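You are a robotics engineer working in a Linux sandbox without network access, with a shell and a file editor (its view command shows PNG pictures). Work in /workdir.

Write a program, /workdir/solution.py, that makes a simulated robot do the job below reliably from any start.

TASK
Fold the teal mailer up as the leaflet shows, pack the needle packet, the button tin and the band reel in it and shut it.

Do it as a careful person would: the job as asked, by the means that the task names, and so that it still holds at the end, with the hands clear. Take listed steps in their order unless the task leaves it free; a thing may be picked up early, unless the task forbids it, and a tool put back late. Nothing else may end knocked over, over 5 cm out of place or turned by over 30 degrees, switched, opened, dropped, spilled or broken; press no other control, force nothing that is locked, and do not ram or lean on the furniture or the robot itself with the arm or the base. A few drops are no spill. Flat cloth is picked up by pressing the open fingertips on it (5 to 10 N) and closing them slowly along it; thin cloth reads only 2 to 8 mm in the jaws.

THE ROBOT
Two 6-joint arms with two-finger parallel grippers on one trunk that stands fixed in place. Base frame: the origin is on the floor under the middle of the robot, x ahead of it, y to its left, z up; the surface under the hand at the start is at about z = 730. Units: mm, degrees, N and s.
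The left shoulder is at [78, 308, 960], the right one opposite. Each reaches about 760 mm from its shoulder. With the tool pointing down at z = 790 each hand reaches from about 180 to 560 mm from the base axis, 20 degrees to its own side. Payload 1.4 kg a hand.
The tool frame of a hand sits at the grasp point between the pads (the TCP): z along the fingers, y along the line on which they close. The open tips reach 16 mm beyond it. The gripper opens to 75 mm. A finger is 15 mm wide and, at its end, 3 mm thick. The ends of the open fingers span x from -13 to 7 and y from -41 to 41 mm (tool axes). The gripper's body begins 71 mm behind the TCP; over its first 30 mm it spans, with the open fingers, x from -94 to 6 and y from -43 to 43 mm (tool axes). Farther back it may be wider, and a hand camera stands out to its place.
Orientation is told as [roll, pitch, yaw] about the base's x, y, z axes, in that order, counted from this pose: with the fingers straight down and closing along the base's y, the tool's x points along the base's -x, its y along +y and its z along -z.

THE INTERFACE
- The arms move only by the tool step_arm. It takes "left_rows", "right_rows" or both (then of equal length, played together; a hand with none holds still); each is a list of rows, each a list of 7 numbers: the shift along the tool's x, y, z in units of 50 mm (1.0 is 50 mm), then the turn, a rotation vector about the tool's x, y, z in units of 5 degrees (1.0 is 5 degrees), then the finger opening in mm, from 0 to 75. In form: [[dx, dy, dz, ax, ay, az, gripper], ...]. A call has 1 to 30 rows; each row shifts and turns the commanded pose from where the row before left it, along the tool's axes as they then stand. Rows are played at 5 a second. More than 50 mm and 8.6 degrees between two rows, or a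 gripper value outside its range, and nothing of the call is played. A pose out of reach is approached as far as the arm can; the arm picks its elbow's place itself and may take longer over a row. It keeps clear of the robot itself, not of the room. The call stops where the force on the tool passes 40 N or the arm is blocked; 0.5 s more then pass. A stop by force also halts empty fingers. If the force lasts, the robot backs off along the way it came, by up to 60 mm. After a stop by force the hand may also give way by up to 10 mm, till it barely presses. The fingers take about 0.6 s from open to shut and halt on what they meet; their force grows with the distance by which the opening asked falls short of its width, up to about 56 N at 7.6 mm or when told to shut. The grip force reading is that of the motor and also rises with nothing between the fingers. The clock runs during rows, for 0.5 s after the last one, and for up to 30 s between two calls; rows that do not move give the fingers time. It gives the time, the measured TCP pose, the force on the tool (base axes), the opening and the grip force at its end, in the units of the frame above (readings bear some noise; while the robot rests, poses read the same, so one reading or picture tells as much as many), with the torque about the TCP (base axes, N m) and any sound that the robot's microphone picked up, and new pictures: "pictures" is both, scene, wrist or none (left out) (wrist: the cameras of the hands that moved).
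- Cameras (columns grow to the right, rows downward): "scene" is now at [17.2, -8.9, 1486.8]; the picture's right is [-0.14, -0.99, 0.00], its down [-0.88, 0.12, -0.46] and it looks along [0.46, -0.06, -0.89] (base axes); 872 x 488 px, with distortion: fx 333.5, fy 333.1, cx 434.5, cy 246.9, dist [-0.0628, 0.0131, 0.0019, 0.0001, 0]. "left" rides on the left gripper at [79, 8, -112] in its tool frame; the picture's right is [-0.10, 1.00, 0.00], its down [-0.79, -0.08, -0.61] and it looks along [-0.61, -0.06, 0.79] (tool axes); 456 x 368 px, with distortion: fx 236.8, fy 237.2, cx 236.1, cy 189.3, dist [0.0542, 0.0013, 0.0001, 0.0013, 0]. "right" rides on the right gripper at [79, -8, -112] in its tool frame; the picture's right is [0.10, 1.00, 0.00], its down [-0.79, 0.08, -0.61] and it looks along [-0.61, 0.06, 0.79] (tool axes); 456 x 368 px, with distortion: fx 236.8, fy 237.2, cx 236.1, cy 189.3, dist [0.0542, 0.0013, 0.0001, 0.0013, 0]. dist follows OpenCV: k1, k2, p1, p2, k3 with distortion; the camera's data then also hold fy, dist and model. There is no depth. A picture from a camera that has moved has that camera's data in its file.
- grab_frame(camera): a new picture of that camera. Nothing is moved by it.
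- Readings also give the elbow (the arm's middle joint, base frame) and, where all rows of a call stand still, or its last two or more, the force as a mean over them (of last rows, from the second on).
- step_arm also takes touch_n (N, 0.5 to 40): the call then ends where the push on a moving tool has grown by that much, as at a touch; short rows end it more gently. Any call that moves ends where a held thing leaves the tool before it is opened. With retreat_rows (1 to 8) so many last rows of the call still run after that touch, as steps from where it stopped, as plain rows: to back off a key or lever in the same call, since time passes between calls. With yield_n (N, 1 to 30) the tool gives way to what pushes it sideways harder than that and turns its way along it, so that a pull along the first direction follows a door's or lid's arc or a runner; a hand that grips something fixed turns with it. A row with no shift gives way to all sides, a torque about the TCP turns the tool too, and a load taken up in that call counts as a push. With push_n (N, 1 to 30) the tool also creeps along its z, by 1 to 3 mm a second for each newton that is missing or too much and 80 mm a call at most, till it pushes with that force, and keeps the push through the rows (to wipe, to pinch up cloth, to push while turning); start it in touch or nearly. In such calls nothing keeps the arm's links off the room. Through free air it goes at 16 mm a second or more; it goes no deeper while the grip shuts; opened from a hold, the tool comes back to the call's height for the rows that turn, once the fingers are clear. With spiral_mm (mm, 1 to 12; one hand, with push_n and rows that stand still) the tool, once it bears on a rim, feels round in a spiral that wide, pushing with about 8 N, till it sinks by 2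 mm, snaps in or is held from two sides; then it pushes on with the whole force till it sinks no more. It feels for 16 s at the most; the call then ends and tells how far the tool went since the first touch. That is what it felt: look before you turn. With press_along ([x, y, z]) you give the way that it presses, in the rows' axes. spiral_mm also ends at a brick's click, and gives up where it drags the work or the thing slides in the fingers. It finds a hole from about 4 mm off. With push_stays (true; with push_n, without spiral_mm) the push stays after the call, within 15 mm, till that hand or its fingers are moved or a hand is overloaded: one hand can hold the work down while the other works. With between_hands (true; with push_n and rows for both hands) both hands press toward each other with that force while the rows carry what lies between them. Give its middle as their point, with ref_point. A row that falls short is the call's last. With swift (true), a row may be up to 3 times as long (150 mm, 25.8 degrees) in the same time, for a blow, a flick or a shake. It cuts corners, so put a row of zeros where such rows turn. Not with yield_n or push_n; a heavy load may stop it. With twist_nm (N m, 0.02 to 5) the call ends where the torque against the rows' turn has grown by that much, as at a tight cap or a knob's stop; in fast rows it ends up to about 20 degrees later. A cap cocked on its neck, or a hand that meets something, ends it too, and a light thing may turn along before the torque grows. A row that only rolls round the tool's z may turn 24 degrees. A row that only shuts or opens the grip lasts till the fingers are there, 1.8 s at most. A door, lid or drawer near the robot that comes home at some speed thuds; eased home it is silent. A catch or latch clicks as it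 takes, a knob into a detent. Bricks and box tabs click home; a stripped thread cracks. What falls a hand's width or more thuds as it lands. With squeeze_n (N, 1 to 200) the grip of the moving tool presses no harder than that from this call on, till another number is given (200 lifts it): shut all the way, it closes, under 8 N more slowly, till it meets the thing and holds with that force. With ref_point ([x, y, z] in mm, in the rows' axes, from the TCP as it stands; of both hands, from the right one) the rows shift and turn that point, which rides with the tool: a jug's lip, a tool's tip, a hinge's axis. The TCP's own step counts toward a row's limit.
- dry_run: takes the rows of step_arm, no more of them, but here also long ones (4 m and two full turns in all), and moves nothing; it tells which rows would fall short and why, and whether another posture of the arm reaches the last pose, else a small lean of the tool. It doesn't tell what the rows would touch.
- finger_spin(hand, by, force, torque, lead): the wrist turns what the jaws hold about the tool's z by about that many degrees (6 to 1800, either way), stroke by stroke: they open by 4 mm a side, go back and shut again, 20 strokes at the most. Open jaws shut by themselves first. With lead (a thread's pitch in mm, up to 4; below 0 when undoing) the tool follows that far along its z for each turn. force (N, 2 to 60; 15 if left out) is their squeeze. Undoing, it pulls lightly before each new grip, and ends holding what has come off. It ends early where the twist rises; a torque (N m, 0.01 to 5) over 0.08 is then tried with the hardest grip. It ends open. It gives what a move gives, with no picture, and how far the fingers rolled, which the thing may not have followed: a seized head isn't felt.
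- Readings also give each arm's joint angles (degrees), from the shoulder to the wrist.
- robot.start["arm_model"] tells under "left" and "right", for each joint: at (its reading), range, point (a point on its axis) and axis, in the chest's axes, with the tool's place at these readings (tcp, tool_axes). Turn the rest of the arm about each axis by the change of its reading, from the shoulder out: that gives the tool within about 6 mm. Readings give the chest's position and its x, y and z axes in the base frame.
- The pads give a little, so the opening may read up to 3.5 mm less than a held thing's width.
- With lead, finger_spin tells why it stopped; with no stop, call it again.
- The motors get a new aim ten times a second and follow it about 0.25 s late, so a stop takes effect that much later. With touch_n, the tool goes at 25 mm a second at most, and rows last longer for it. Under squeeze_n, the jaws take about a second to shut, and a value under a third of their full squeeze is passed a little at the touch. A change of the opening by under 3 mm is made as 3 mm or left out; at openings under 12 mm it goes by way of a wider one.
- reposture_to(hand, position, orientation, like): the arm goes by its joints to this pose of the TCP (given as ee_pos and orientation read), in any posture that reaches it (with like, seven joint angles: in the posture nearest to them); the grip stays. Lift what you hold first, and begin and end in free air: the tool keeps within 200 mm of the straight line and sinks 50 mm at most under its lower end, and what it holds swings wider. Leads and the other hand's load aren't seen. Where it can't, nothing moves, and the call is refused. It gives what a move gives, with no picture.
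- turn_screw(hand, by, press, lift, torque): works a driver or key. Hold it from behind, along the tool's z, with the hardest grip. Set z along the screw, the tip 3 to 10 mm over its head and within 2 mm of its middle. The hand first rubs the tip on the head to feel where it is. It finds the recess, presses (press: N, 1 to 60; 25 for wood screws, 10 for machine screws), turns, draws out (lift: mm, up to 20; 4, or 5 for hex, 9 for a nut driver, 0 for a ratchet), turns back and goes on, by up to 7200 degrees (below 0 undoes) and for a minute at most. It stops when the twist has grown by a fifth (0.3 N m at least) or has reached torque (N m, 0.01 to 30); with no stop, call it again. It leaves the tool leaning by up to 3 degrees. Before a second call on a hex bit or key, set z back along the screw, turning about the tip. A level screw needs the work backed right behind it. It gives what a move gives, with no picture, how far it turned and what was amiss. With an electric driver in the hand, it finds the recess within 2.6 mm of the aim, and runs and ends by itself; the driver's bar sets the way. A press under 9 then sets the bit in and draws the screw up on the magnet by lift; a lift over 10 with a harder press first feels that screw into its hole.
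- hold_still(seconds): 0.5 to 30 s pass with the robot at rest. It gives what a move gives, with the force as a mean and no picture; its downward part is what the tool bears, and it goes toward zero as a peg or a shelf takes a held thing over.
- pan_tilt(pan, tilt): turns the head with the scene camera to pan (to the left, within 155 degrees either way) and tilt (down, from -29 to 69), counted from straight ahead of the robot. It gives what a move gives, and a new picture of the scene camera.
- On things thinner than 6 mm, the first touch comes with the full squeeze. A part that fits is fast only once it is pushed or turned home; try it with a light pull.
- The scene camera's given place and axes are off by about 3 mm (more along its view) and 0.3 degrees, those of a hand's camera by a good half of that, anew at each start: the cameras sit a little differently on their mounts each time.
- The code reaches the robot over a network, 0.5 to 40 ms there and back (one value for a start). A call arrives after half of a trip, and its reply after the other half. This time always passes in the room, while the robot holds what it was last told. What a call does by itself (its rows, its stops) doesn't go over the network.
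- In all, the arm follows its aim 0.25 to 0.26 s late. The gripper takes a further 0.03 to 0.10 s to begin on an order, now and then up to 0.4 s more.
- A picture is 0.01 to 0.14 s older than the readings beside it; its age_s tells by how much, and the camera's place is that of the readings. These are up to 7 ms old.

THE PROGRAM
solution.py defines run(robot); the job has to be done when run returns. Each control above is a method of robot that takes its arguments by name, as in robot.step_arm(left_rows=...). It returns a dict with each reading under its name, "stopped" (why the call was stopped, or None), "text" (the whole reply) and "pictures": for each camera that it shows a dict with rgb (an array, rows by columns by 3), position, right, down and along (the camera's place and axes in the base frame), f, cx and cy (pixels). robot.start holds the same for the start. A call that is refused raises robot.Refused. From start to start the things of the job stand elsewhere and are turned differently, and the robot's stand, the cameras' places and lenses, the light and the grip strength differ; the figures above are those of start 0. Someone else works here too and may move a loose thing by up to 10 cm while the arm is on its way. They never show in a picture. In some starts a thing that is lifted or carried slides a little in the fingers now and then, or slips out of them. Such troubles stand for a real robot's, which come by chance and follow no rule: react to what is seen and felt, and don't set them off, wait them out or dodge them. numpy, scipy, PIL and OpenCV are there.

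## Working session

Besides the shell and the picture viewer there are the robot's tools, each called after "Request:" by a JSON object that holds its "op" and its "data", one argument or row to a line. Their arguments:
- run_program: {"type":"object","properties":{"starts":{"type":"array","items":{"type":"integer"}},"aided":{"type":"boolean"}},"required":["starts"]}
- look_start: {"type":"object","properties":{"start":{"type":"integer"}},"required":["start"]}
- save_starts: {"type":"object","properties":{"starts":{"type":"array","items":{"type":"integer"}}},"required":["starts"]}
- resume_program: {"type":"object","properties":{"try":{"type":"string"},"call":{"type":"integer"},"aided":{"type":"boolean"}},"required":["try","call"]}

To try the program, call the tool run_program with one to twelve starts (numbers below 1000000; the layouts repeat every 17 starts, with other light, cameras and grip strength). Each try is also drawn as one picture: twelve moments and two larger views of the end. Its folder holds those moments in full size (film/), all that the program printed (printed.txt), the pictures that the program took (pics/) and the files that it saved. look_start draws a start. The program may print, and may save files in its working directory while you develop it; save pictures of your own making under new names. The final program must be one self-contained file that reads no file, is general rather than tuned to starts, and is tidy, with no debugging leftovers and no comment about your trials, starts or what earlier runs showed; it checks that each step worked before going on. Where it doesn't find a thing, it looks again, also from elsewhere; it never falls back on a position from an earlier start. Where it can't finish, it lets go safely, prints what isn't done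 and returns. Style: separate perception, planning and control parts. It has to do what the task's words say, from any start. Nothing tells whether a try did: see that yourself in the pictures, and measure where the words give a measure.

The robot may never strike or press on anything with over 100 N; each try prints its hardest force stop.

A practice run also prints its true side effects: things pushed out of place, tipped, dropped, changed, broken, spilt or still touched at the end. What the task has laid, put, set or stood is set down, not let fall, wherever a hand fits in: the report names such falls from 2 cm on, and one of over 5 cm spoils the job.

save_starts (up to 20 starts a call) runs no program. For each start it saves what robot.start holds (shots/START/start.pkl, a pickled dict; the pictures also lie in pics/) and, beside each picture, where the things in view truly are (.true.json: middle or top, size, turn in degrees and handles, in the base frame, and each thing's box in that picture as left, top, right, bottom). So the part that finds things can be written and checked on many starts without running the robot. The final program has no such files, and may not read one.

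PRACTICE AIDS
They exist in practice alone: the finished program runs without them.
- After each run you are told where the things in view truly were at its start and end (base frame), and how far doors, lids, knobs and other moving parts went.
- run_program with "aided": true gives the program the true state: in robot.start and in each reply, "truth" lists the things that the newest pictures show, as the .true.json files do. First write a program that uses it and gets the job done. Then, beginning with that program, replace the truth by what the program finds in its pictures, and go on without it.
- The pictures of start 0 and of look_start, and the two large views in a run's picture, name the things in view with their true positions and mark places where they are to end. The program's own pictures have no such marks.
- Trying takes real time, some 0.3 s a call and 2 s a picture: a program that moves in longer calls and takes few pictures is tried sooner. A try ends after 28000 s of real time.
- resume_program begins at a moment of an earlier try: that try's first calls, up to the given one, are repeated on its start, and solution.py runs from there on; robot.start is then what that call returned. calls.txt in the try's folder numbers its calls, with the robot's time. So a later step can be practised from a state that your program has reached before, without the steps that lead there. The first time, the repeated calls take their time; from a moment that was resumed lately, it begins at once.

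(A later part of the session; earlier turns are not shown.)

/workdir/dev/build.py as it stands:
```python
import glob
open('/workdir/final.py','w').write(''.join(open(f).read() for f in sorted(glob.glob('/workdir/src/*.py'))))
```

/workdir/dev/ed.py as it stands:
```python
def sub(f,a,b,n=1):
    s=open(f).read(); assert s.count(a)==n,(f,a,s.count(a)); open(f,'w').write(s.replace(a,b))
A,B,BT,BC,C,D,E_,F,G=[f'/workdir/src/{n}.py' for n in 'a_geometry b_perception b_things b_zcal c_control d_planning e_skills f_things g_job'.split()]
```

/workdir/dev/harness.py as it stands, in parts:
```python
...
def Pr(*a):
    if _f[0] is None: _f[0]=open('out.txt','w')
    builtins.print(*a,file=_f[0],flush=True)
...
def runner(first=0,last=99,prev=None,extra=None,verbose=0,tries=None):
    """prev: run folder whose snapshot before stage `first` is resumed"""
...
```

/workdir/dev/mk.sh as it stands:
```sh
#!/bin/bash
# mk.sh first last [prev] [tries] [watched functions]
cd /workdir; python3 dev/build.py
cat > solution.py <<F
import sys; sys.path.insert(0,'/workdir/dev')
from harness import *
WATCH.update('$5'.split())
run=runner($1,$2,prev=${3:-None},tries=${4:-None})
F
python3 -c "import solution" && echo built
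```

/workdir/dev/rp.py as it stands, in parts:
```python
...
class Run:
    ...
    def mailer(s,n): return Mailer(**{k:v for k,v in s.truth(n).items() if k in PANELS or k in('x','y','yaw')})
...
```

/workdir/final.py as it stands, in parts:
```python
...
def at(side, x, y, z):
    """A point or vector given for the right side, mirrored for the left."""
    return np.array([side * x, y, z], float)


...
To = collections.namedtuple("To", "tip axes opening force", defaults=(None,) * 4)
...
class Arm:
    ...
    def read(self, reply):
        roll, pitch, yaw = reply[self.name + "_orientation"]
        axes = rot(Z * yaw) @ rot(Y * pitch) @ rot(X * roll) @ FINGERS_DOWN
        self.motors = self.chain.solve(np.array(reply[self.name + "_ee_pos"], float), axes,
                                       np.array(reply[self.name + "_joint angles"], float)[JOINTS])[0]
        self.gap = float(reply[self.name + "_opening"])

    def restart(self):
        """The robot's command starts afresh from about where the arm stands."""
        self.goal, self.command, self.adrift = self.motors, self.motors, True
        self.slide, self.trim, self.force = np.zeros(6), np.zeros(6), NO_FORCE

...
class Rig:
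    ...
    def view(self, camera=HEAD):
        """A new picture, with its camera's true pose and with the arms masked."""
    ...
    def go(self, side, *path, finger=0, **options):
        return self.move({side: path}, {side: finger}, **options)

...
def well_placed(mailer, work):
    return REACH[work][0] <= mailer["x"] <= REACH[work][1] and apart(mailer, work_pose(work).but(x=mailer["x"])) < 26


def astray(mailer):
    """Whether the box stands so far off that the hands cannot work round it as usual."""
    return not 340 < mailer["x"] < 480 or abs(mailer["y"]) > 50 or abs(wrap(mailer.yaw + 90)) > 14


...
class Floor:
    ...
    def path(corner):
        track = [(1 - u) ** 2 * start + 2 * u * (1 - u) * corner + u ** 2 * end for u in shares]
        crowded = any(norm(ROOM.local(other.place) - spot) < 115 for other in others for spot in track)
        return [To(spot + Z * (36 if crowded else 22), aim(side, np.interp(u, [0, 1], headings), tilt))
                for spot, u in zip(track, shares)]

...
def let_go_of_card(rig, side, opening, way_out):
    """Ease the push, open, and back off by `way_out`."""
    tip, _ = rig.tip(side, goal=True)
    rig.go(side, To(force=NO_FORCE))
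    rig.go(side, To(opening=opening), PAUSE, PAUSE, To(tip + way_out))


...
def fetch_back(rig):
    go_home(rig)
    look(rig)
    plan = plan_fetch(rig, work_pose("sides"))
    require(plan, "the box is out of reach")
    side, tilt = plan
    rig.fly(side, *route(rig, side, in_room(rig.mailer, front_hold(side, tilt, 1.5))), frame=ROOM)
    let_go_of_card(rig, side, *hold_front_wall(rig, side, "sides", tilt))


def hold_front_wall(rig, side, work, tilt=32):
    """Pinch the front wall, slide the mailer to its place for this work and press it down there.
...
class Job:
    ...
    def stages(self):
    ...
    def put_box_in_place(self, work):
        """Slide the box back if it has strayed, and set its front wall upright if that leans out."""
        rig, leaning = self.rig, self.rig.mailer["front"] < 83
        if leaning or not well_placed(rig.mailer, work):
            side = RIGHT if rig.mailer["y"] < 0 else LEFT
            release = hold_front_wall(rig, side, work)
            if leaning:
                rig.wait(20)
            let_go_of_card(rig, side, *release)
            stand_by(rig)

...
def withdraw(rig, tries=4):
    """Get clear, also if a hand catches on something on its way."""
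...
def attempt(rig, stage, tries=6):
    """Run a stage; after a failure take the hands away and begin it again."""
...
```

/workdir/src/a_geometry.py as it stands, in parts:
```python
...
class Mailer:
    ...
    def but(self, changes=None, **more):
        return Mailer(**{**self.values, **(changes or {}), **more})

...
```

```bash
cd /workdir; sed -n 84,135p runs/093_start317/out.txt; cat runs/092_start317/printed.txt; sed -n 530,625p runs/092_start317/calls.txt | cut -c1-110; cat runs/094_start317/out.txt runs/095_start317/out.txt | cut -c1-200
```

```text
== 12 fold the left wing from #510 t=930
#514 inspect (383,0,-92) d(3,0,-1) L=-1/0 T=66/66 lw=2/1
#515 t=939 true (380,0,-91) tilt 0 B=89 F=89 L=0 T=66 lw=1 rw=0
#516 approach (384,0,-91) d(4,0,-0) L=0/0 T=65/66
#517 t=941 true (380,0,-91) tilt 0 B=89 F=89 L=0 T=66 lw=1 rw=0
#518 t=942 true (381,0,-91) tilt 0 B=90 F=89 L=0 T=65 lw=1 rw=0
#519 t=943 true (381,0,-92) tilt 0 B=90 F=89 L=0 T=66 lw=1 rw=0
#520 t=948 true (381,0,-91) tilt 0 B=90 F=89 L=0 T=66 lw=1 rw=0
#521 t=949 true (381,0,-91) tilt 0 B=90 F=89 L=0 T=66 lw=1 rw=0
#522 t=950 true (378,1,-90) tilt 0 B=90 F=89 L=0 T=66 lw=14 rw=0
#523 t=951 true (377,1,-90) tilt 0 B=90 F=89 L=-0 T=65 lw=33 rw=0
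#524 t=952 true (377,1,-90) tilt 0 B=90 F=89 L=-0 T=66 lw=58 rw=0
#525 t=953 true (377,1,-90) tilt 0 B=90 F=89 L=-0 T=66 lw=81 rw=0
#526 t=954 true (377,1,-90) tilt 0 B=90 F=89 L=-0 T=66 lw=103 rw=0
#527 t=955 true (378,1,-90) tilt 0 B=90 F=89 L=-0 T=66 lw=125 rw=0
#528 t=956 true (380,0,-91) tilt 1 B=90 F=89 L=-0 T=66 lw=140 rw=0
#529 t=957 true (381,-1,-92) tilt 1 B=90 F=89 L=0 T=66 lw=154 rw=0
#531 t=968 true (381,-1,-92) tilt 1 B=90 F=89 L=-0 T=66 lw=91 rw=0
#538 inspect (383,-0,-91) d(1,1,1) L=-1/-0 T=66/66 lw=96/91
== 13 fold the right wing from #538 t=978
#542 inspect (383,0,-92) d(1,1,0) L=-1/-0 T=67/66 rw=0/0
#543 t=987 true (382,-1,-92) tilt 0 B=90 F=89 L=-0 T=66 lw=91 rw=0
#544 approach (386,-0,-92) d(4,1,0) L=1/-0 T=65/66
#545 t=989 true (382,-1,-92) tilt 0 B=90 F=90 L=-0 T=66 lw=91 rw=0
#546 t=990 true (383,-1,-92) tilt 0 B=90 F=90 L=0 T=65 lw=91 rw=0
#547 t=991 true (383,-1,-92) tilt 0 B=90 F=90 L=0 T=65 lw=91 rw=0
#548 t=996 true (383,-1,-92) tilt 0 B=90 F=90 L=0 T=65 lw=91 rw=0
#549 t=997 true (383,-1,-92) tilt 0 B=90 F=90 L=0 T=65 lw=91 rw=0
#550 t=998 true (382,-1,-92) tilt 0 B=90 F=90 L=0 T=65 lw=91 rw=16
#551 t=999 true (381,-2,-92) tilt 0 B=90 F=90 L=0 T=65 lw=91 rw=26
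#552 t=1000 true (381,-2,-92) tilt 0 B=90 F=90 L=0 T=65 lw=91 rw=48
#553 t=1001 true (381,-2,-92) tilt 0 B=90 F=90 L=0 T=65 lw=91 rw=72
#554 t=1002 true (381,-2,-92) tilt 0 B=90 F=90 L=0 T=65 lw=91 rw=95
#555 t=1003 true (381,-2,-92) tilt 0 B=90 F=90 L=0 T=65 lw=91 rw=116
#556 t=1004 true (382,-1,-92) tilt 0 B=90 F=90 L=0 T=65 lw=91 rw=136
#557 t=1005 true (385,0,-91) tilt 1 B=90 F=90 L=1 T=66 lw=91 rw=154
#559 t=1016 true (385,0,-91) tilt 0 B=90 F=90 L=0 T=66 lw=91 rw=91
#566 inspect (386,0,-91) d(1,0,-0) L=-0/-0 T=67/66 rw=93/91
== 14 shut the lid from #566 t=1027
#570 inspect (386,1,-91) d(1,1,-0) B=91/90 L=-2/-0 T=68/66
#572 approach (388,0,-91) d(3,0,0) 
#583 inspect (385,1,-91) d(1,0,-0) B=91/91 L=41/41 T=67/66
#586 approach (387,1,-92) d(3,0,-1) 
#600 tuck_in (387,-1,-93) d(3,0,-1) L=71/70 T=102/104
#607 inspect (383,2,-92) d(2,1,-1) B=91/91 L=89/91 T=92/88
after 30 s B=91 F=89 L=91 T=88 lw=91 rw=91
== end #610 t=1141
the mailer has been moved; trying again
the left hand cannot reach [519. 231. 877.]; trying again
the left hand cannot reach [519. 231. 877.]; trying again
the left hand cannot reach [519. 231. 877.]; trying again
the left hand cannot reach [519. 231. 877.]; trying again
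the left hand cannot reach [519. 231. 877.]; giving up
Stopped: no try is left. Not done: fold the right wing; shut the lid
530 986.5 s step_arm
531 986.5 s grab_frame
532 986.6 s grab_frame
533 986.6 s grab_frame
534 988.9 s step_arm
535 988.9 s grab_frame
536 989.0 s grab_frame
537 989.0 s grab_frame
538 996.7 s step_arm
539 996.7 s grab_frame
540 998.1 s step_arm
541 999.2 s step_arm
542 1000.5 s step_arm
543 1005.3 s step_arm
544 1006.4 s step_arm
545 1007.9 s step_arm
546 1008.8 s step_arm
547 1009.9 s step_arm
548 1010.8 s step_arm
549 1011.7 s step_arm
550 1012.7 s step_arm
551 1013.8 s step_arm
552 1014.9 s step_arm
553 1023.4 s hold_still
554 1025.7 s step_arm
555 1027.0 s step_arm
556 1029.3 s step_arm
557 1035.9 s step_arm
558 1036.6 s step_arm
559 1036.6 s grab_frame
560 1036.6 s grab_frame
561 1036.7 s grab_frame
562 1043.4 s step_arm
563 1043.4 s grab_frame
564 1045.4 s step_arm
565 1046.8 s step_arm
566 1048.3 s step_arm
567 1049.8 s step_arm
568 1053.7 s step_arm
569 1054.5 s reposture_to
570 1055.2 s reposture_to
571 1056.9 s step_arm
572 1058.0 s step_arm
573 1058.7 s step_arm
574 1059.4 s step_arm
575 1060.2 s step_arm
576 1060.9 s reposture_to
577 1061.6 s reposture_to
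578 1063.3 s step_arm
579 1064.4 s step_arm
580 1065.1 s step_arm
581 1065.8 s step_arm
582 1066.6 s step_arm
583 1067.3 s reposture_to
584 1068.0 s reposture_to
585 1069.7 s step_arm
586 1070.8 s step_arm
587 1071.5 s step_arm
588 1072.2 s step_arm
589 1073.0 s step_arm
590 1073.7 s reposture_to
591 1074.4 s reposture_to
592 1076.1 s step_arm
593 1077.2 s step_arm
594 1077.9 s step_arm
595 1078.7 s step_arm
596 1079.4 s step_arm
597 1080.1 s reposture_to
598 1080.8 s reposture_to
599 1082.5 s step_arm
600 1083.6 s step_arm
601 1084.3 s step_arm
602 1085.0 s step_arm
603 1085.8 s step_arm
604 1086.5 s reposture_to
605 1087.2 s reposture_tocat: runs/094_start317/out.txt: No such file or directory
cat: runs/095_start317/out.txt: No such file or directory
```

```bash
cd /workdir; cat > solution.py <<'E'
import sys; sys.path.insert(0,'/workdir/dev')
from harness import *
WATCH.update('fetch_back'.split())
def prep(job,tap):
    rig=job.rig
    for a in rig.arms.values():
        a.read(tap.start); a.restart(); a.opening=min(75,a.gap); a.pinching=False
    rig.view(); t=tap.true
    rig.mailer=rig.mailer.but({'right wing':t['right wing']},x=t['x']+2,y=t['y'],yaw=t['yaw'])
    Pr('true',t)
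    F.withdraw(rig)
    for name,stage in job.stages()[13:]:
        Pr('==',name,tap.n); F.attempt(rig,stage)
    rig.view(); Pr('end',tap.true)
run=runner(13,12,prev='093_start317',extra=prep)
E
python3 -c "import solution"; grep -n "def but" -A6 src/a_geometry.py
```

```text
149:    def but(self, changes=None, **more):
150-        return Mailer(**{**self.values, **(changes or {}), **more})
151-
152-    def world(self, points):
153-        return np.asarray(points, float) @ self.axes.T + self.origin
154-
155-    def local(self, points):
```

Request:
{"op": "resume_program", "data": {
  "try": "092_start317",
  "call": 605,
  "aided": true
}}

```text
start 317: the program ran to its end; ended at 1263 s after 103 calls; force stops 0; side effects: none; picture: runs/096_start317/film.png
truly, at the start (base frame, mm): teal mailer middle [388.0, -179.0, 731.0], turned -81.0 degrees; needle packet middle [610.0, -362.0, 738.0], turned -73.0 degrees; teal mailer inside top [392.0, -178.0, 733.0], turned -81.0 degrees; button tin middle [549.0, 304.0, 738.0], turned 123.0 degrees; band reel middle [348.0, -476.0, 738.0], turned 163.0 degrees; teal mailer right front ear middle [322.0, -304.0, 731.0], turned to -0.0 degrees (shut 90.0, open 0.0); teal mailer left front ear middle [287.0, -79.0, 731.0], turned to -0.0 degrees (shut 90.0, open 0.0); teal mailer left inner wall middle [357.0, 13.0, 731.0], turned to 0.0 degrees (shut 90.0, open 0.0); teal mailer right wall top middle [413.0, -337.0, 731.0], turned to 0.0 degrees (shut 90.0, open 0.0); teal mailer left wall top middle [363.0, -21.0, 731.0], turned to 0.0 degrees (shut 90.0, open 0.0); teal mailer right outer wall middle [407.0, -302.0, 731.0], turned to -0.0 degrees (shut 90.0, open 0.0); teal mailer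 right inner wall middle [418.0, -370.0, 731.0], turned to 0.0 degrees (shut 90.0, open 0.0); teal mailer left outer wall middle [368.0, -55.0, 731.0], turned to -0.0 degrees (shut 90.0, open 0.0); teal mailer front wall middle [303.0, -192.0, 731.0], turned to 0.0 degrees (shut 90.0, open 0.0); teal mailer right back ear middle [488.0, -278.0, 731.0], turned to 0.0 degrees (shut 90.0, open 0.0); teal mailer left back ear middle [453.0, -53.0, 731.0], turned to 0.0 degrees (shut 90.0, open 0.0)
truly, at the end (base frame, mm): frame riser middle [365.0, 466.0, 737.0], turned 90.0 degrees; wing nut middle [435.0, 466.0, 739.0], turned 16.0 degrees; frame riser middle [365.0, 524.0, 737.0], turned 90.0 degrees; wing nut middle [435.0, 524.0, 739.0], turned 4.0 degrees; frame riser middle [365.0, 582.0, 737.0], turned 90.0 degrees; wing nut middle [435.0, 582.0, 739.0], turned -8.0 degrees; teal mailer left wall top middle [369.0, 92.0, 795.0], turned to 81.0 degrees (shut 90.0, open 0.0); teal mailer right wall top middle [369.0, -89.0, 795.0], turned to 81.2 degrees (shut 90.0, open 0.0); teal mailer left outer wall middle [369.0, 95.0, 763.0], turned to 89.6 degrees (shut 90.0, open 0.0); heddle block middle [525.0, 630.0, 751.0], turned -96.0 degrees; teal mailer right outer wall middle [368.0, -92.0, 763.0], turned to 89.6 degrees (shut 90.0, open 0.0); teal mailer left inner wall middle [369.0, 88.0, 765.0], turned to 98.2 degrees (shut 90.0, open 0.0); teal mailer right inner wall middle [369.0, -85.0, 765.0], turned to 98.1 degrees (shut 90.0, open 0.0); wound shuttle middle [610.0, 555.0, 739.0], turned -93.0 degrees; teal mailer lid middle [369.0, 2.0, 792.0], turned to 91.5 degrees (shut 90.0, open 0.0)
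truly, parts that move: teal mailer right front ear turns from 90 (shut) to 0 (open) degrees: -0 at the start, -0 to 89.5 on the way, 89.5 at the end; teal mailer left front ear turns from 90 (shut) to 0 (open) degrees: -0 at the start, -0 to 89.5 on the way, 89.5 at the end; teal mailer left inner wall turns from 90 (shut) to 0 (open) degrees: 0 at the start, 0 to 98.4 on the way, 98.2 at the end; teal mailer right wall top turns from 90 (shut) to 0 (open) degrees: 0 at the start, 0 to 81.2 on the way, 81.2 at the end; teal mailer left wall top turns from 90 (shut) to 0 (open) degrees: 0 at the start, 0 to 81 on the way, 81 at the end; teal mailer right outer wall turns from 90 (shut) to 0 (open) degrees: -0 at the start, -0 to 89.6 on the way, 89.6 at the end; teal mailer right inner wall turns from 90 (shut) to 0 (open) degrees: 0 at the start, 0 to 98.3 on the way, 98.1 at the end; teal mailer left outer wall turns from 90 (shut) to 0 (open) degrees: -0 at the start, -0 to 89.6 on the way, 89.6 at the end
```

```bash
cd /workdir; cat runs/096_start317/out.txt | cut -c1-220
```

```text
true {'x': 327.0, 'y': 46.0, 'yaw': -143.0, 'tilt': 0, 'needle packet': (array([327.,  41., 741.]), -52.0, 0), 'button tin': (array([371.,  56., 741.]), -21.0, 0), 'band reel': (array([301.,   0., 741.]), -128.0, 0), 'le
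== fold the right wing 546
#547 t=1095 true (327,46,-143) tilt 0 B=nan F=nan L=nan T=nan lw=86 rw=2
#548 fetch_back (327,53,-143) d(0,7,0) lw=96/86
#549 t=1101 true (327,46,-143) tilt 0 B=91 F=90 L=2 T=73 lw=86 rw=2
#550 t=1102 true (327,46,-143) tilt 0 B=91 F=90 L=2 T=73 lw=86 rw=2
#551 approach (333,46,-144) d(6,0,-1) lw=96/86
#552 t=1103 true (327,46,-143) tilt 0 B=91 F=90 L=2 T=73 lw=86 rw=2
#553 approach (333,47,-143) d(6,1,0) lw=96/86
#554 t=1105 true (327,46,-143) tilt 0 B=91 F=90 L=2 T=73 lw=86 rw=2
#555 t=1106 true (328,45,-143) tilt 0 B=91 F=90 L=1 T=73 lw=86 rw=1
#556 t=1110 true (387,-7,-91) tilt 0 B=91 F=90 L=1 T=73 lw=86 rw=1
#557 t=1112 true (387,-7,-91) tilt 0 B=91 F=90 L=1 T=73 lw=86 rw=1
#558 hold_front_wall (392,-6,-91) d(5,1,-0) B=91/91 lw=96/86
#559 t=1114 true (387,-7,-90) tilt 0 B=91 F=90 L=1 T=73 lw=86 rw=1
#560 t=1116 true (387,-7,-90) tilt 0 B=91 F=90 L=1 T=73 lw=86 rw=1
#564 inspect (412,-47,-80) d(2,1,0) L=-1/1 T=58/59 lw=96/86 rw=2/1
#566 approach (413,-48,-80) d(3,0,0) lw=96/86
#571 hold_front_wall (379,1,-90) d(4,-0,-0) B=91/90 T=58/70 lw=96/86
#576 approach (379,1,-90) d(4,0,0) L=-1/-1 T=68/70 lw=96/86
#580 hold_tuck (381,1,-90) d(4,-0,0) L=0/0 T=66/68 lw=96/86
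#598 inspect (380,2,-90) d(2,1,0) L=-2/-0 T=69/68 lw=96/86 rw=93/90
== shut the lid 598
#602 inspect (379,1,-89) d(1,0,1) B=91/90 L=-1/-0 T=69/68 lw=96/86
#604 approach (381,2,-89) d(3,1,1) lw=96/86
#615 inspect (377,0,-90) d(4,0,0) B=94/91 L=37/39 T=75/74 lw=96/88
#618 approach (378,1,-90) d(5,1,-0) lw=96/88
#632 tuck_in (376,1,-91) d(4,1,-1) L=72/74 T=103/102
#639 inspect (371,2,-90) d(-1,2,-0) B=91/91 L=96/92 T=89/88
end {'x': 372.0, 'y': 0.0, 'yaw': -90.0, 'tilt': 0, 'needle packet': (array([377.,  -4., 741.]), 1.0, 0), 'button tin': (array([392.,  42., 741.]), 33.0, 0), 'band reel': (array([394., -51., 741.]), -75.0, 0), 'left top'
== end #641 t=1263
```

View /workdir/runs/096_start317/film.png

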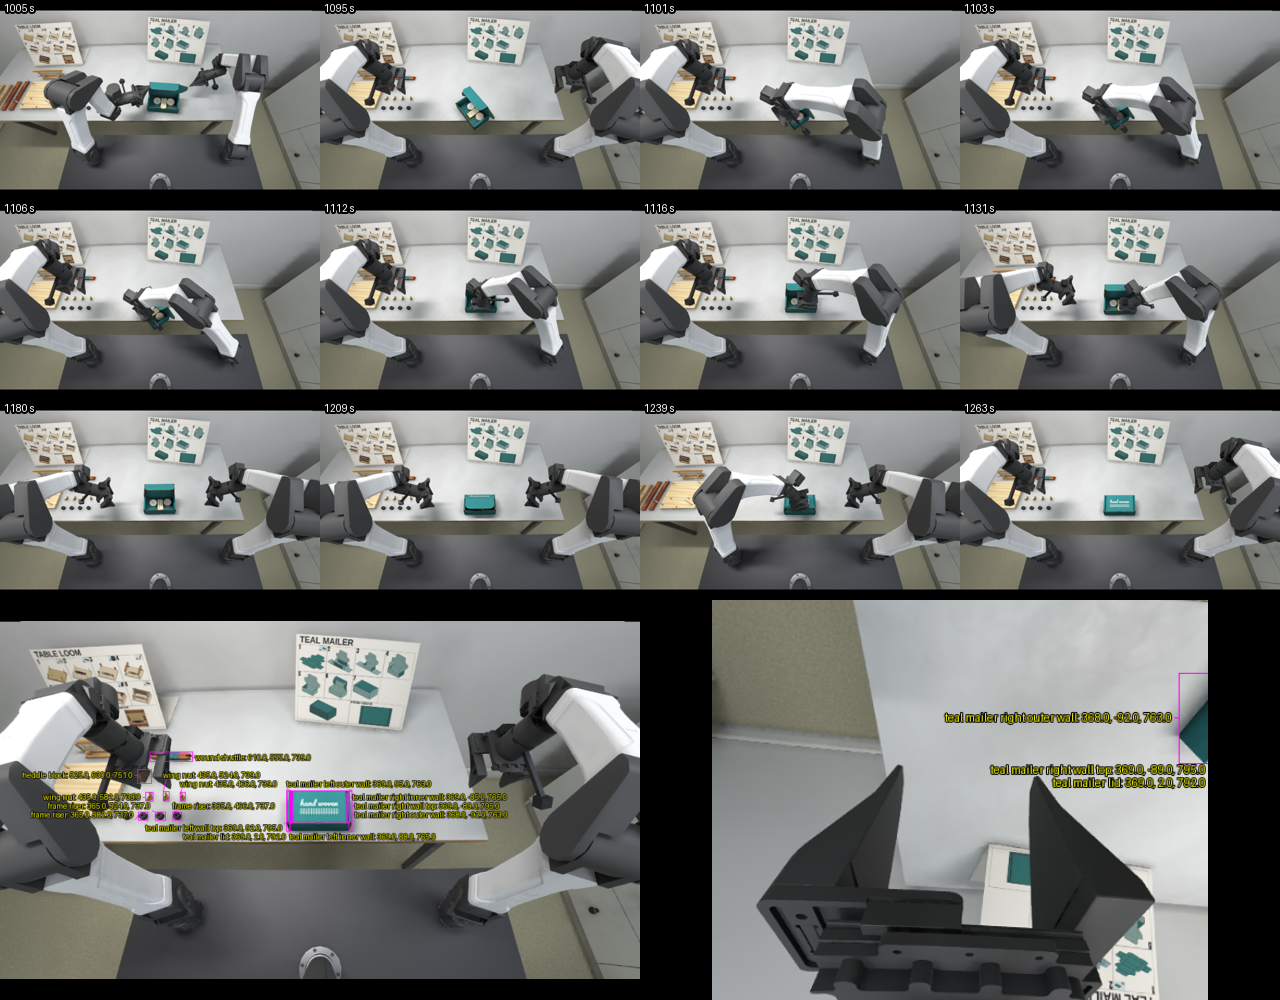

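```bash
cd /workdir/dev; python3 - <<'E'
import pickle,sys
sys.path.insert(0,'/workdir')
import numpy as np
np.set_printoptions(precision=1,suppress=True,linewidth=200)
L=pickle.load(open('/workdir/runs/096_start317/log.pkl','rb'))
for e in L['log']:
    if 555<=e['n']<=574 and e['call']=='step_arm':
        print(e['n'],e['where'],{h:(v[0],v[1],v[2],round(v[3],1)) for h,v in e.get('info',{}).items()}, e['r']['right_orientation'])
E
```

```text
555 fetch_back:1717 hold_front_wall:1729 shut_on_card:1470 {1: (array([ 34.1, -55.4,  25.5]), array([-1. , -0.2, -0.5]), array([-0. ,  0.1, -0.4]), 2.1)} [2.5, -8.1, 38.8]
556 fetch_back:1717 hold_front_wall:1731 slide_held:1622 {1: (array([49.2, 68.2, 26.6]), array([ 2. ,  0.9, -1.3]), array([0.1, 0. , 1.6]), 1.9)} [0.9, -10.3, 91.6]
557 inspect:1702 fetch_back:1717 hold_front_wall:1732 {1: (array([ 35.9, -57. ,  26.1]), array([ 0.9, -1.9,  0.1]), array([ 0.1, -0. , -7.2]), 1.9)} [1.0, -10.2, 92.0]
559 inspect:1702 fetch_back:1717 let_go_of_card:1478 {1: (array([ 32. , -56.3,  26. ]), array([ 2. , -1.4,  0.1]), array([0. , 0.1, 0.5]), 1.9)} [1.0, -10.3, 91.9]
560 inspect:1702 fetch_back:1717 let_go_of_card:1479 {1: (array([ 64.9, -59.6,  94.7]), array([-0.2, -1.6, -1.2]), array([ 0.1, -0. ,  0.9]), 40.0)} [0.7, -10.3, 92.4]
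561 fold_till:2318 inspect:1703 stand_by:1690 {-1: (array([-250.9,  -26. ,  133. ]), array([-0.9, -0.9, -2. ]), array([0.1, 0. , 0.1]), 74.8), 1: (array([250.6, -25.3, 135.5]), array([ 0.6, -0.3,  0.5]), array([ 0.1, -0.2,  0.6]), 75.0)} [-4.0, -43.6, 78.5]
565 put_box_in_place:2309 hold_front_wall:1727 approach:1452 {1: (array([ 69.7, -56.6,  95. ]), array([-0.3, -0.5, -1. ]), array([ 0.2, -0. ,  0.5]), 40.0)} [-2.1, -34.3, 103.8]
567 fold_till:2323 put_box_in_place:2309 hold_front_wall:1728 {1: (array([ 34.5, -54.6,  26.2]), array([-0.5,  0.4,  0.3]), array([ 0.6, -0.5,  1.1]), 40.0)} [-2.5, -34.5, 104.0]
568 put_box_in_place:2309 hold_front_wall:1729 shut_on_card:1470 {1: (array([ 34.1, -55.3,  25.2]), array([-0.9, -0.3, -0.8]), array([ 0.8, -0.5,  1.9]), 2.1)} [-2.2, -34.4, 103.7]
569 put_box_in_place:2309 hold_front_wall:1731 slide_held:1622 {1: (array([-26.4, -85.9,  26.4]), array([ 1.5, -2. , -1.5]), array([ 0.2, -0. ,  0.2]), 2.1)} [-0.7, -34.3, 93.5]
570 fold_till:2323 put_box_in_place:2309 hold_front_wall:1732 {1: (array([ 36.2, -56.8,  25.7]), array([ 1.2, -1.7, -0.3]), array([ 0.3, -0.1, -7.3]), 2.1)} [-0.6, -33.8, 93.1]
572 fold_till:2323 put_box_in_place:2312 let_go_of_card:1478 {1: (array([ 37.9, -56.4,  25.1]), array([ 1.8, -2.5, -0.9]), array([0.2, 0. , 0.5]), 2.1)} [-0.7, -34.2, 93.2]
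573 fold_till:2323 put_box_in_place:2312 let_go_of_card:1479 {1: (array([ 72. , -57. ,  94.7]), array([ 0.9, -0.1, -1.2]), array([ 0.2, -0.2,  0.9]), 40.0)} [-1.3, -34.1, 93.2]
574 fold_till:2323 put_box_in_place:2313 stand_by:1690 {-1: (array([-251.3,  -25.9,  134. ]), array([-1.3, -0.8, -1. ]), array([ 0.6,  0.4, -0.9]), 74.8), 1: (array([248.9, -24.2, 136.4]), array([-1.1,  0.9,  1.4]), array([ 0.7, -0.5,  1.3]), 75.0)} [-3.8, -43.8, 79.1]
```

```bash
cd /workdir/dev; python3 - <<'E'
from ed import *
sub(E_,'''    let_go_of_card(rig, side, *hold_front_wall(rig, side, "sides", tilt))
''','''    let_go_of_card(rig, side, *hold_front_wall(rig, side, "sides", tilt))
    rig.go(side, To(at(side, 190, -65, 105)))
''')
E
cd /workdir; python3 dev/build.py; python3 -c "import solution"
```

```text
(no output)
```

Request:
{"op": "resume_program", "data": {
  "try": "092_start317",
  "call": 605,
  "aided": true
}}

```text
start 317: the program ran to its end; ended at 1087 s after 1 calls; force stops 0; side effects: none; picture: runs/097_start317/film.png
truly, at the start (base frame, mm): teal mailer middle [388.0, -179.0, 731.0], turned -81.0 degrees; needle packet middle [610.0, -362.0, 738.0], turned -73.0 degrees; teal mailer inside top [392.0, -178.0, 733.0], turned -81.0 degrees; button tin middle [549.0, 304.0, 738.0], turned 123.0 degrees; band reel middle [348.0, -476.0, 738.0], turned 163.0 degrees; teal mailer right front ear middle [322.0, -304.0, 731.0], turned to -0.0 degrees (shut 90.0, open 0.0); teal mailer left front ear middle [287.0, -79.0, 731.0], turned to -0.0 degrees (shut 90.0, open 0.0); teal mailer left inner wall middle [357.0, 13.0, 731.0], turned to 0.0 degrees (shut 90.0, open 0.0); teal mailer right wall top middle [413.0, -337.0, 731.0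], turned to 0.0 degrees (shut 90.0, open 0.0); teal mailer left wall top middle [363.0, -21.0, 731.0], turned to 0.0 degrees (shut 90.0, open 0.0); teal mailer right outer wall middle [407.0, -302.0, 731.0], turned to -0.0 degrees (shut 90.0, open 0.0); teal mailer right inner wall middle [418.0, -370.0, 731.0], turned to 0.0 degrees (shut 90.0, open 0.0); teal mailer left outer wall middle [368.0, -55.0, 731.0], turned to -0.0 degrees (shut 90.0, open 0.0); teal mailer front wall middle [303.0, -192.0, 731.0], turned to 0.0 degrees (shut 90.0, open 0.0); teal mailer right back ear middle [488.0, -278.0, 731.0], turned to 0.0 degrees (shut 90.0, open 0.0); teal mailer left back ear middle [453.0, -53.0, 731.0], turned to 0.0 degrees (shut 90.0, open 0.0)
truly, at the end (base frame, mm): teal mailer middle [327.0, 46.0, 731.0], turned -143.0 degrees; needle packet middle [327.0, 41.0, 741.0], turned -52.0 degrees; teal mailer inside top [329.0, 43.0, 733.0], turned -143.0 degrees; button tin middle [371.0, 56.0, 741.0], turned -21.0 degrees; band reel middle [301.0, 0.0, 741.0], turned -128.0 degrees; frame riser middle [365.0, 466.0, 737.0], turned 90.0 degrees; wing nut middle [435.0, 466.0, 739.0], turned 16.0 degrees; frame riser middle [365.0, 524.0, 737.0], turned 90.0 degrees; wing nut middle [435.0, 524.0, 739.0], turned 4.0 degrees; frame riser middle [365.0, 582.0, 737.0], turned 90.0 degrees; wing nut middle [435.0, 582.0, 739.0], turned -8.0 degrees; heddle block middle [525.0, 565.0, 751.0], turned -84.0 degrees; teal mailer left front ear middle [381.0, 125.0, 762.0], turned to 89.5 degrees (shut 90.0, open 0.0); teal mailer left wall top middle [399.0, 101.0, 795.0], turned to 80.9 degrees (shut 90.0, open 0.0); teal mailer left lid wing middle [411.0,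 75.0, 846.0], turned to 85.7 degrees (shut 90.0, open 0.0); heddle block middle [525.0, 630.0, 751.0], turned -96.0 degrees
truly, parts that move: teal mailer right front ear turns from 90 (shut) to 0 (open) degrees: -0 at the start, -0 to -0 on the way, -0 at the end; teal mailer left front ear turns from 90 (shut) to 0 (open) degrees: -0 at the start, -0 to 89.5 on the way, 89.5 at the end; teal mailer left inner wall turns from 90 (shut) to 0 (open) degrees: 0 at the start, 0 to 0 on the way, 0 at the end; teal mailer right wall top turns from 90 (shut) to 0 (open) degrees: 0 at the start, 0 to 0 on the way, 0 at the end; teal mailer left wall top turns from 90 (shut) to 0 (open) degrees: 0 at the start, 0 to 80.9 on the way, 80.9 at the end; teal mailer right outer wall turns from 90 (shut) to 0 (open) degrees: -0 at the start, -0 to -0 on the way, -0 at the end; teal mailer right inner wall turns from 90 (shut) to 0 (open) degrees: 0 at the start, 0 to 0 on the way, 0 at the end; teal mailer left outer wall turns from 90 (shut) to 0 (open) degrees: -0 at the start, -0 to -0 on the way, -0 at the end
```

Request:
{"op": "resume_program", "data": {
  "try": "092_start317",
  "call": 561,
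  "aided": true
}}

```text
start 317: the program ran to its end; ended at 1201 s after 93 calls; force stops 0; side effects: none; picture: runs/098_start317/film.png
truly, at the start (base frame, mm): teal mailer middle [388.0, -179.0, 731.0], turned -81.0 degrees; needle packet middle [610.0, -362.0, 738.0], turned -73.0 degrees; teal mailer inside top [392.0, -178.0, 733.0], turned -81.0 degrees; button tin middle [549.0, 304.0, 738.0], turned 123.0 degrees; band reel middle [348.0, -476.0, 738.0], turned 163.0 degrees; teal mailer right front ear middle [322.0, -304.0, 731.0], turned to -0.0 degrees (shut 90.0, open 0.0); teal mailer left front ear middle [287.0, -79.0, 731.0], turned to -0.0 degrees (shut 90.0, open 0.0); teal mailer left inner wall middle [357.0, 13.0, 731.0], turned to 0.0 degrees (shut 90.0, open 0.0); teal mailer right wall top middle [413.0, -337.0, 731.0], turned to 0.0 degrees (shut 90.0, open 0.0); teal mailer left wall top middle [363.0, -21.0, 731.0], turned to 0.0 degrees (shut 90.0, open 0.0); teal mailer right outer wall middle [407.0, -302.0, 731.0], turned to -0.0 degrees (shut 90.0, open 0.0); teal mailer right inner wall middle [418.0, -370.0, 731.0], turned to 0.0 degrees (shut 90.0, open 0.0); teal mailer left outer wall middle [368.0, -55.0, 731.0], turned to -0.0 degrees (shut 90.0, open 0.0); teal mailer front wall middle [303.0, -192.0, 731.0], turned to 0.0 degrees (shut 90.0, open 0.0); teal mailer right back ear middle [488.0, -278.0, 731.0], turned to 0.0 degrees (shut 90.0, open 0.0); teal mailer left back ear middle [453.0, -53.0, 731.0], turned to 0.0 degrees (shut 90.0, open 0.0)
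truly, at the end (base frame, mm): frame riser middle [365.0, 466.0, 737.0], turned 90.0 degrees; wing nut middle [435.0, 466.0, 739.0], turned 16.0 degrees; frame riser middle [365.0, 524.0, 737.0], turned 90.0 degrees; wing nut middle [435.0, 524.0, 739.0], turned 4.0 degrees; frame riser middle [365.0, 582.0, 737.0], turned 90.0 degrees; wing nut middle [435.0, 582.0, 739.0], turned -8.0 degrees; teal mailer right wall top middle [380.0, -90.0, 795.0], turned to 81.1 degrees (shut 90.0, open 0.0); teal mailer left wall top middle [385.0, 90.0, 795.0], turned to 81.0 degrees (shut 90.0, open 0.0); heddle block middle [525.0, 630.0, 751.0], turned -96.0 degrees; teal mailer right outer wall middle [380.0, -94.0, 763.0], turned to 89.6 degrees (shut 90.0, open 0.0); teal mailer left outer wall middle [386.0, 93.0, 763.0], turned to 89.6 degrees (shut 90.0, open 0.0); teal mailer right inner wall middle [380.0, -87.0, 765.0], turned to 98.1 degrees (shut 90.0, open 0.0); teal mailer left inner wall middle [385.0, 86.0, 765.0], turned to 98.3 degrees (shut 90.0, open 0.0); wound shuttle middle [610.0, 555.0, 739.0], turned -93.0 degrees; teal mailer lid middle [383.0, 0.0, 792.0], turned to 91.3 degrees (shut 90.0, open 0.0)
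truly, parts that move: teal mailer right front ear turns from 90 (shut) to 0 (open) degrees: -0 at the start, -0 to 89.5 on the way, 89.5 at the end; teal mailer left front ear turns from 90 (shut) to 0 (open) degrees: -0 at the start, -0 to 89.5 on the way, 89.5 at the end; teal mailer left inner wall turns from 90 (shut) to 0 (open) degrees: 0 at the start, 0 to 98.4 on the way, 98.3 at the end; teal mailer right wall top turns from 90 (shut) to 0 (open) degrees: 0 at the start, 0 to 81.1 on the way, 81.1 at the end; teal mailer left wall top turns from 90 (shut) to 0 (open) degrees: 0 at the start, 0 to 81 on the way, 81 at the end; teal mailer right outer wall turns from 90 (shut) to 0 (open) degrees: -0 at the start, -0 to 89.6 on the way, 89.6 at the end; teal mailer right inner wall turns from 90 (shut) to 0 (open) degrees: 0 at the start, 0 to 98.3 on the way, 98.1 at the end; teal mailer left outer wall turns from 90 (shut) to 0 (open) degrees: -0 at the start, -0 to 89.6 on the way, 89.6 at the end
```

```bash
cd /workdir; cat runs/097_start317/out.txt | cut -c1-420; echo; cat runs/098_start317/out.txt | cut -c1-200
```

```text
Traceback (most recent call last):
  File "/workdir/dev/harness.py", line 90, in run
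    if extra: extra(job,tap)
              ~~~~~^^^^^^^^^
  File "solution.py", line 9, in prep
    rig.mailer=rig.mailer.but({'right wing':t['right wing']},x=t['x']+2,y=t['y'],yaw=t['yaw'])
                                            ~^^^^^^^^^^^^^^
KeyError: 'right wing'


true {'x': 352.0, 'y': -5.0, 'yaw': -118.0, 'tilt': 0, 'needle packet': (array([353.,  -8., 741.]), -28.0, 0), 'button tin': (array([388.,  23., 741.]), 3.0, 0), 'band reel': (array([344., -54., 741.]
== fold the right wing 546
#547 t=1049 true (352,-5,-118) tilt 0 B=90 F=nan L=-0 T=74 lw=86 rw=1
#548 fetch_back (355,-4,-119) d(3,1,-1) T=66/74 lw=96/86
#549 t=1054 true (352,-5,-118) tilt 0 B=90 F=90 L=-0 T=74 lw=86 rw=1
#550 t=1055 true (352,-5,-118) tilt 0 B=90 F=90 L=-0 T=74 lw=86 rw=1
#551 approach (357,-5,-118) d(5,0,0) T=66/74 lw=96/86
#552 t=1057 true (352,-5,-118) tilt 0 B=90 F=90 L=-0 T=74 lw=86 rw=1
#553 t=1058 true (355,-6,-119) tilt 0 B=90 F=90 L=-0 T=74 lw=86 rw=1
#554 t=1060 true (387,-4,-91) tilt 0 B=90 F=90 L=-0 T=74 lw=86 rw=1
#555 t=1062 true (388,-4,-91) tilt 0 B=90 F=90 L=-0 T=74 lw=86 rw=1
#556 hold_front_wall (392,-3,-91) d(4,1,0) B=92/90 T=66/74 lw=96/86
#557 t=1064 true (388,-3,-91) tilt 0 B=90 F=90 L=-0 T=74 lw=86 rw=1
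#558 t=1066 true (388,-3,-91) tilt 0 B=90 F=90 L=-0 T=74 lw=86 rw=1
#559 t=1068 true (388,-3,-91) tilt 0 B=90 F=90 L=-0 T=74 lw=86 rw=1
#563 inspect (390,-3,-91) d(2,0,0) L=-2/-0 T=75/74 lw=96/86 rw=1/1
#565 approach (393,-3,-91) d(5,-0,0) L=-1/-0 T=73/74 lw=96/86
#569 hold_tuck (396,-4,-90) d(4,0,1) L=1/2 T=72/71 lw=96/86
#588 inspect (394,-3,-90) d(2,1,1) L=-1/1 T=73/72 lw=96/86 rw=94/91
== shut the lid 588
#592 inspect (393,-3,-90) d(1,1,1) B=91/90 L=-0/1 T=73/72 lw=96/86
#594 approach (396,-4,-90) d(4,0,1) lw=96/86
#605 inspect (390,-6,-91) d(1,-1,0) B=91/91 L=41/41 T=74/74 lw=96/88
#608 approach (393,-5,-91) d(4,-0,-0) lw=96/88
#622 tuck_in (390,-4,-93) d(3,0,-2) L=73/72 T=100/103
#629 inspect (383,0,-92) d(-4,4,-1) B=91/91 L=89/91 T=90/88
end {'x': 387.0, 'y': -4.0, 'yaw': -91.0, 'tilt': 0, 'needle packet': (array([390.,  -6., 741.]), -1.0, 0), 'button tin': (array([409.,  37., 741.]), 31.0, 0), 'band reel': (array([406., -53., 741.]),
== end #631 t=1201
```

```bash
cd /workdir; sed -i "s/t\['right wing'\]/t.get('right wing',2)/" solution.py; python3 -c "import solution"
```

```text
(no output)
```

Request:
{"op": "resume_program", "data": {
  "try": "092_start317",
  "call": 605,
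  "aided": true
}}

```text
start 317: the program ran to its end; ended at 1251 s after 95 calls; force stops 0; side effects: none; picture: runs/099_start317/film.png
truly, at the start (base frame, mm): teal mailer middle [388.0, -179.0, 731.0], turned -81.0 degrees; needle packet middle [610.0, -362.0, 738.0], turned -73.0 degrees; teal mailer inside top [392.0, -178.0, 733.0], turned -81.0 degrees; button tin middle [549.0, 304.0, 738.0], turned 123.0 degrees; band reel middle [348.0, -476.0, 738.0], turned 163.0 degrees; teal mailer right front ear middle [322.0, -304.0, 731.0], turned to -0.0 degrees (shut 90.0, open 0.0); teal mailer left front ear middle [287.0, -79.0, 731.0], turned to -0.0 degrees (shut 90.0, open 0.0); teal mailer left inner wall middle [357.0, 13.0, 731.0], turned to 0.0 degrees (shut 90.0, open 0.0); teal mailer right wall top middle [413.0, -337.0, 731.0], turned to 0.0 degrees (shut 90.0, open 0.0); teal mailer left wall top middle [363.0, -21.0, 731.0], turned to 0.0 degrees (shut 90.0, open 0.0); teal mailer right outer wall middle [407.0, -302.0, 731.0], turned to -0.0 degrees (shut 90.0, open 0.0); teal mailer right inner wall middle [418.0, -370.0, 731.0], turned to 0.0 degrees (shut 90.0, open 0.0); teal mailer left outer wall middle [368.0, -55.0, 731.0], turned to -0.0 degrees (shut 90.0, open 0.0); teal mailer front wall middle [303.0, -192.0, 731.0], turned to 0.0 degrees (shut 90.0, open 0.0); teal mailer right back ear middle [488.0, -278.0, 731.0], turned to 0.0 degrees (shut 90.0, open 0.0); teal mailer left back ear middle [453.0, -53.0, 731.0], turned to 0.0 degrees (shut 90.0, open 0.0)
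truly, at the end (base frame, mm): frame riser middle [365.0, 466.0, 737.0], turned 90.0 degrees; wing nut middle [435.0, 466.0, 739.0], turned 16.0 degrees; frame riser middle [365.0, 524.0, 737.0], turned 90.0 degrees; wing nut middle [435.0, 524.0, 739.0], turned 4.0 degrees; frame riser middle [365.0, 582.0, 737.0], turned 90.0 degrees; wing nut middle [435.0, 582.0, 739.0], turned -8.0 degrees; teal mailer right wall top middle [375.0, -94.0, 795.0], turned to 81.2 degrees (shut 90.0, open 0.0); teal mailer left wall top middle [375.0, 87.0, 795.0], turned to 81.0 degrees (shut 90.0, open 0.0); teal mailer right outer wall middle [375.0, -97.0, 763.0], turned to 89.6 degrees (shut 90.0, open 0.0); heddle block middle [525.0, 630.0, 751.0], turned -96.0 degrees; teal mailer right inner wall middle [375.0, -90.0, 765.0], turned to 98.1 degrees (shut 90.0, open 0.0); teal mailer left outer wall middle [375.0, 90.0, 763.0], turned to 89.6 degrees (shut 90.0, open 0.0); teal mailer left inner wall middle [375.0, 83.0, 765.0], turned to 98.2 degrees (shut 90.0, open 0.0); wound shuttle middle [610.0, 555.0, 739.0], turned -93.0 degrees; teal mailer lid middle [375.0, -4.0, 792.0], turned to 91.5 degrees (shut 90.0, open 0.0)
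truly, parts that move: teal mailer right front ear turns from 90 (shut) to 0 (open) degrees: -0 at the start, -0 to 89.5 on the way, 89.5 at the end; teal mailer left front ear turns from 90 (shut) to 0 (open) degrees: -0 at the start, -0 to 89.5 on the way, 89.5 at the end; teal mailer left inner wall turns from 90 (shut) to 0 (open) degrees: 0 at the start, 0 to 98.3 on the way, 98.2 at the end; teal mailer right wall top turns from 90 (shut) to 0 (open) degrees: 0 at the start, 0 to 81.2 on the way, 81.2 at the end; teal mailer left wall top turns from 90 (shut) to 0 (open) degrees: 0 at the start, 0 to 81 on the way, 81 at the end; teal mailer right outer wall turns from 90 (shut) to 0 (open) degrees: -0 at the start, -0 to 89.6 on the way, 89.6 at the end; teal mailer right inner wall turns from 90 (shut) to 0 (open) degrees: 0 at the start, 0 to 98.2 on the way, 98.1 at the end; teal mailer left outer wall turns from 90 (shut) to 0 (open) degrees: -0 at the start, -0 to 89.6 on the way, 89.6 at the end
```

```bash
cd /workdir; cat runs/099_start317/out.txt | cut -c1-160
```

```text
true {'x': 327.0, 'y': 46.0, 'yaw': -143.0, 'tilt': 0, 'needle packet': (array([327.,  41., 741.]), -52.0, 0), 'button tin': (array([371.,  56., 741.]), -21.0, 
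== fold the right wing 546
#547 t=1094 true (327,46,-143) tilt 0 B=nan F=nan L=nan T=nan lw=86 rw=nan
#548 fetch_back (328,53,-143) d(1,7,0) lw=96/86
#549 t=1101 true (327,46,-143) tilt 0 B=91 F=90 L=2 T=73 lw=86 rw=2
#550 t=1102 true (327,46,-143) tilt 0 B=91 F=90 L=2 T=73 lw=86 rw=2
#551 approach (333,46,-143) d(6,0,-0) lw=96/86
#552 t=1103 true (327,46,-143) tilt 0 B=91 F=90 L=2 T=73 lw=86 rw=2
#553 approach (333,47,-143) d(6,1,-0) lw=96/86
#554 t=1105 true (327,46,-143) tilt 0 B=91 F=90 L=2 T=73 lw=86 rw=2
#555 t=1106 true (328,45,-143) tilt 0 B=91 F=90 L=1 T=73 lw=86 rw=1
#556 t=1110 true (385,-7,-90) tilt 0 B=91 F=90 L=1 T=73 lw=86 rw=1
#557 t=1111 true (386,-7,-90) tilt 0 B=91 F=90 L=1 T=73 lw=86 rw=1
#558 hold_front_wall (390,-6,-90) d(4,1,-0) B=91/91 lw=96/86
#559 t=1113 true (386,-7,-90) tilt 0 B=91 F=90 L=1 T=73 lw=86 rw=1
#560 t=1115 true (386,-7,-90) tilt 0 B=91 F=90 L=1 T=73 lw=86 rw=1
#561 t=1117 true (386,-7,-90) tilt 0 B=91 F=90 L=1 T=73 lw=86 rw=1
#565 inspect (387,-6,-90) d(1,1,0) L=2/1 T=74/73 lw=96/86 rw=2/1
#567 approach (390,-7,-90) d(4,0,-0) L=3/1 T=72/73 lw=96/86
#571 hold_tuck (390,-6,-90) d(4,-0,0) L=3/1 T=71/72 lw=96/86
#590 inspect (387,-6,-90) d(2,-0,0) L=1/1 T=73/72 lw=96/86 rw=99/97
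== shut the lid 590
#594 inspect (386,-6,-90) d(1,-0,0) B=91/90 L=0/1 T=74/72 lw=96/86
#596 approach (388,-6,-90) d(3,0,-0) lw=96/86
#607 inspect (382,-8,-90) d(1,-0,0) B=91/91 L=41/41 T=73/74 lw=96/88
#610 approach (385,-8,-90) d(4,0,-0) lw=96/88
#624 tuck_in (384,-8,-91) d(3,0,-1) L=71/70 T=103/104 lw=96/89
#631 inspect (377,-3,-90) d(-4,5,-0) B=91/91 L=90/92 T=91/88
end {'x': 381.0, 'y': -8.0, 'yaw': -90.0, 'tilt': 0, 'needle packet': (array([386., -12., 741.]), 1.0, 0), 'button tin': (array([400.,  33., 741.]), 33.0, 0), '
== end #633 t=1251
```

```bash
cd /workdir/dev; python3 - <<'E'
from ed import *
sub(G,'''        rig, leaning = self.rig, self.rig.mailer["front"] < 83
        if leaning or not well_placed(rig.mailer, work):''','''        rig, leaning = self.rig, self.rig.mailer["front"] < 83
        if astray(rig.mailer):
            fetch_back(rig)
        if leaning or not well_placed(rig.mailer, work):''')
E
cd /workdir; dev/mk.sh 0 14 None None "hold_tuck"; python3 dev/stub2.py 0 14 5
```

```text
built
5 430 880; 
take_by_tuck:1610 approach:1452 l:left wing=4@10/22s5
fold_till:2328 fold_tuck:1909 r:joint=2@0/2s5
fold_till:2328 fold_tuck:1912 r:joint=5@0/9s5
```

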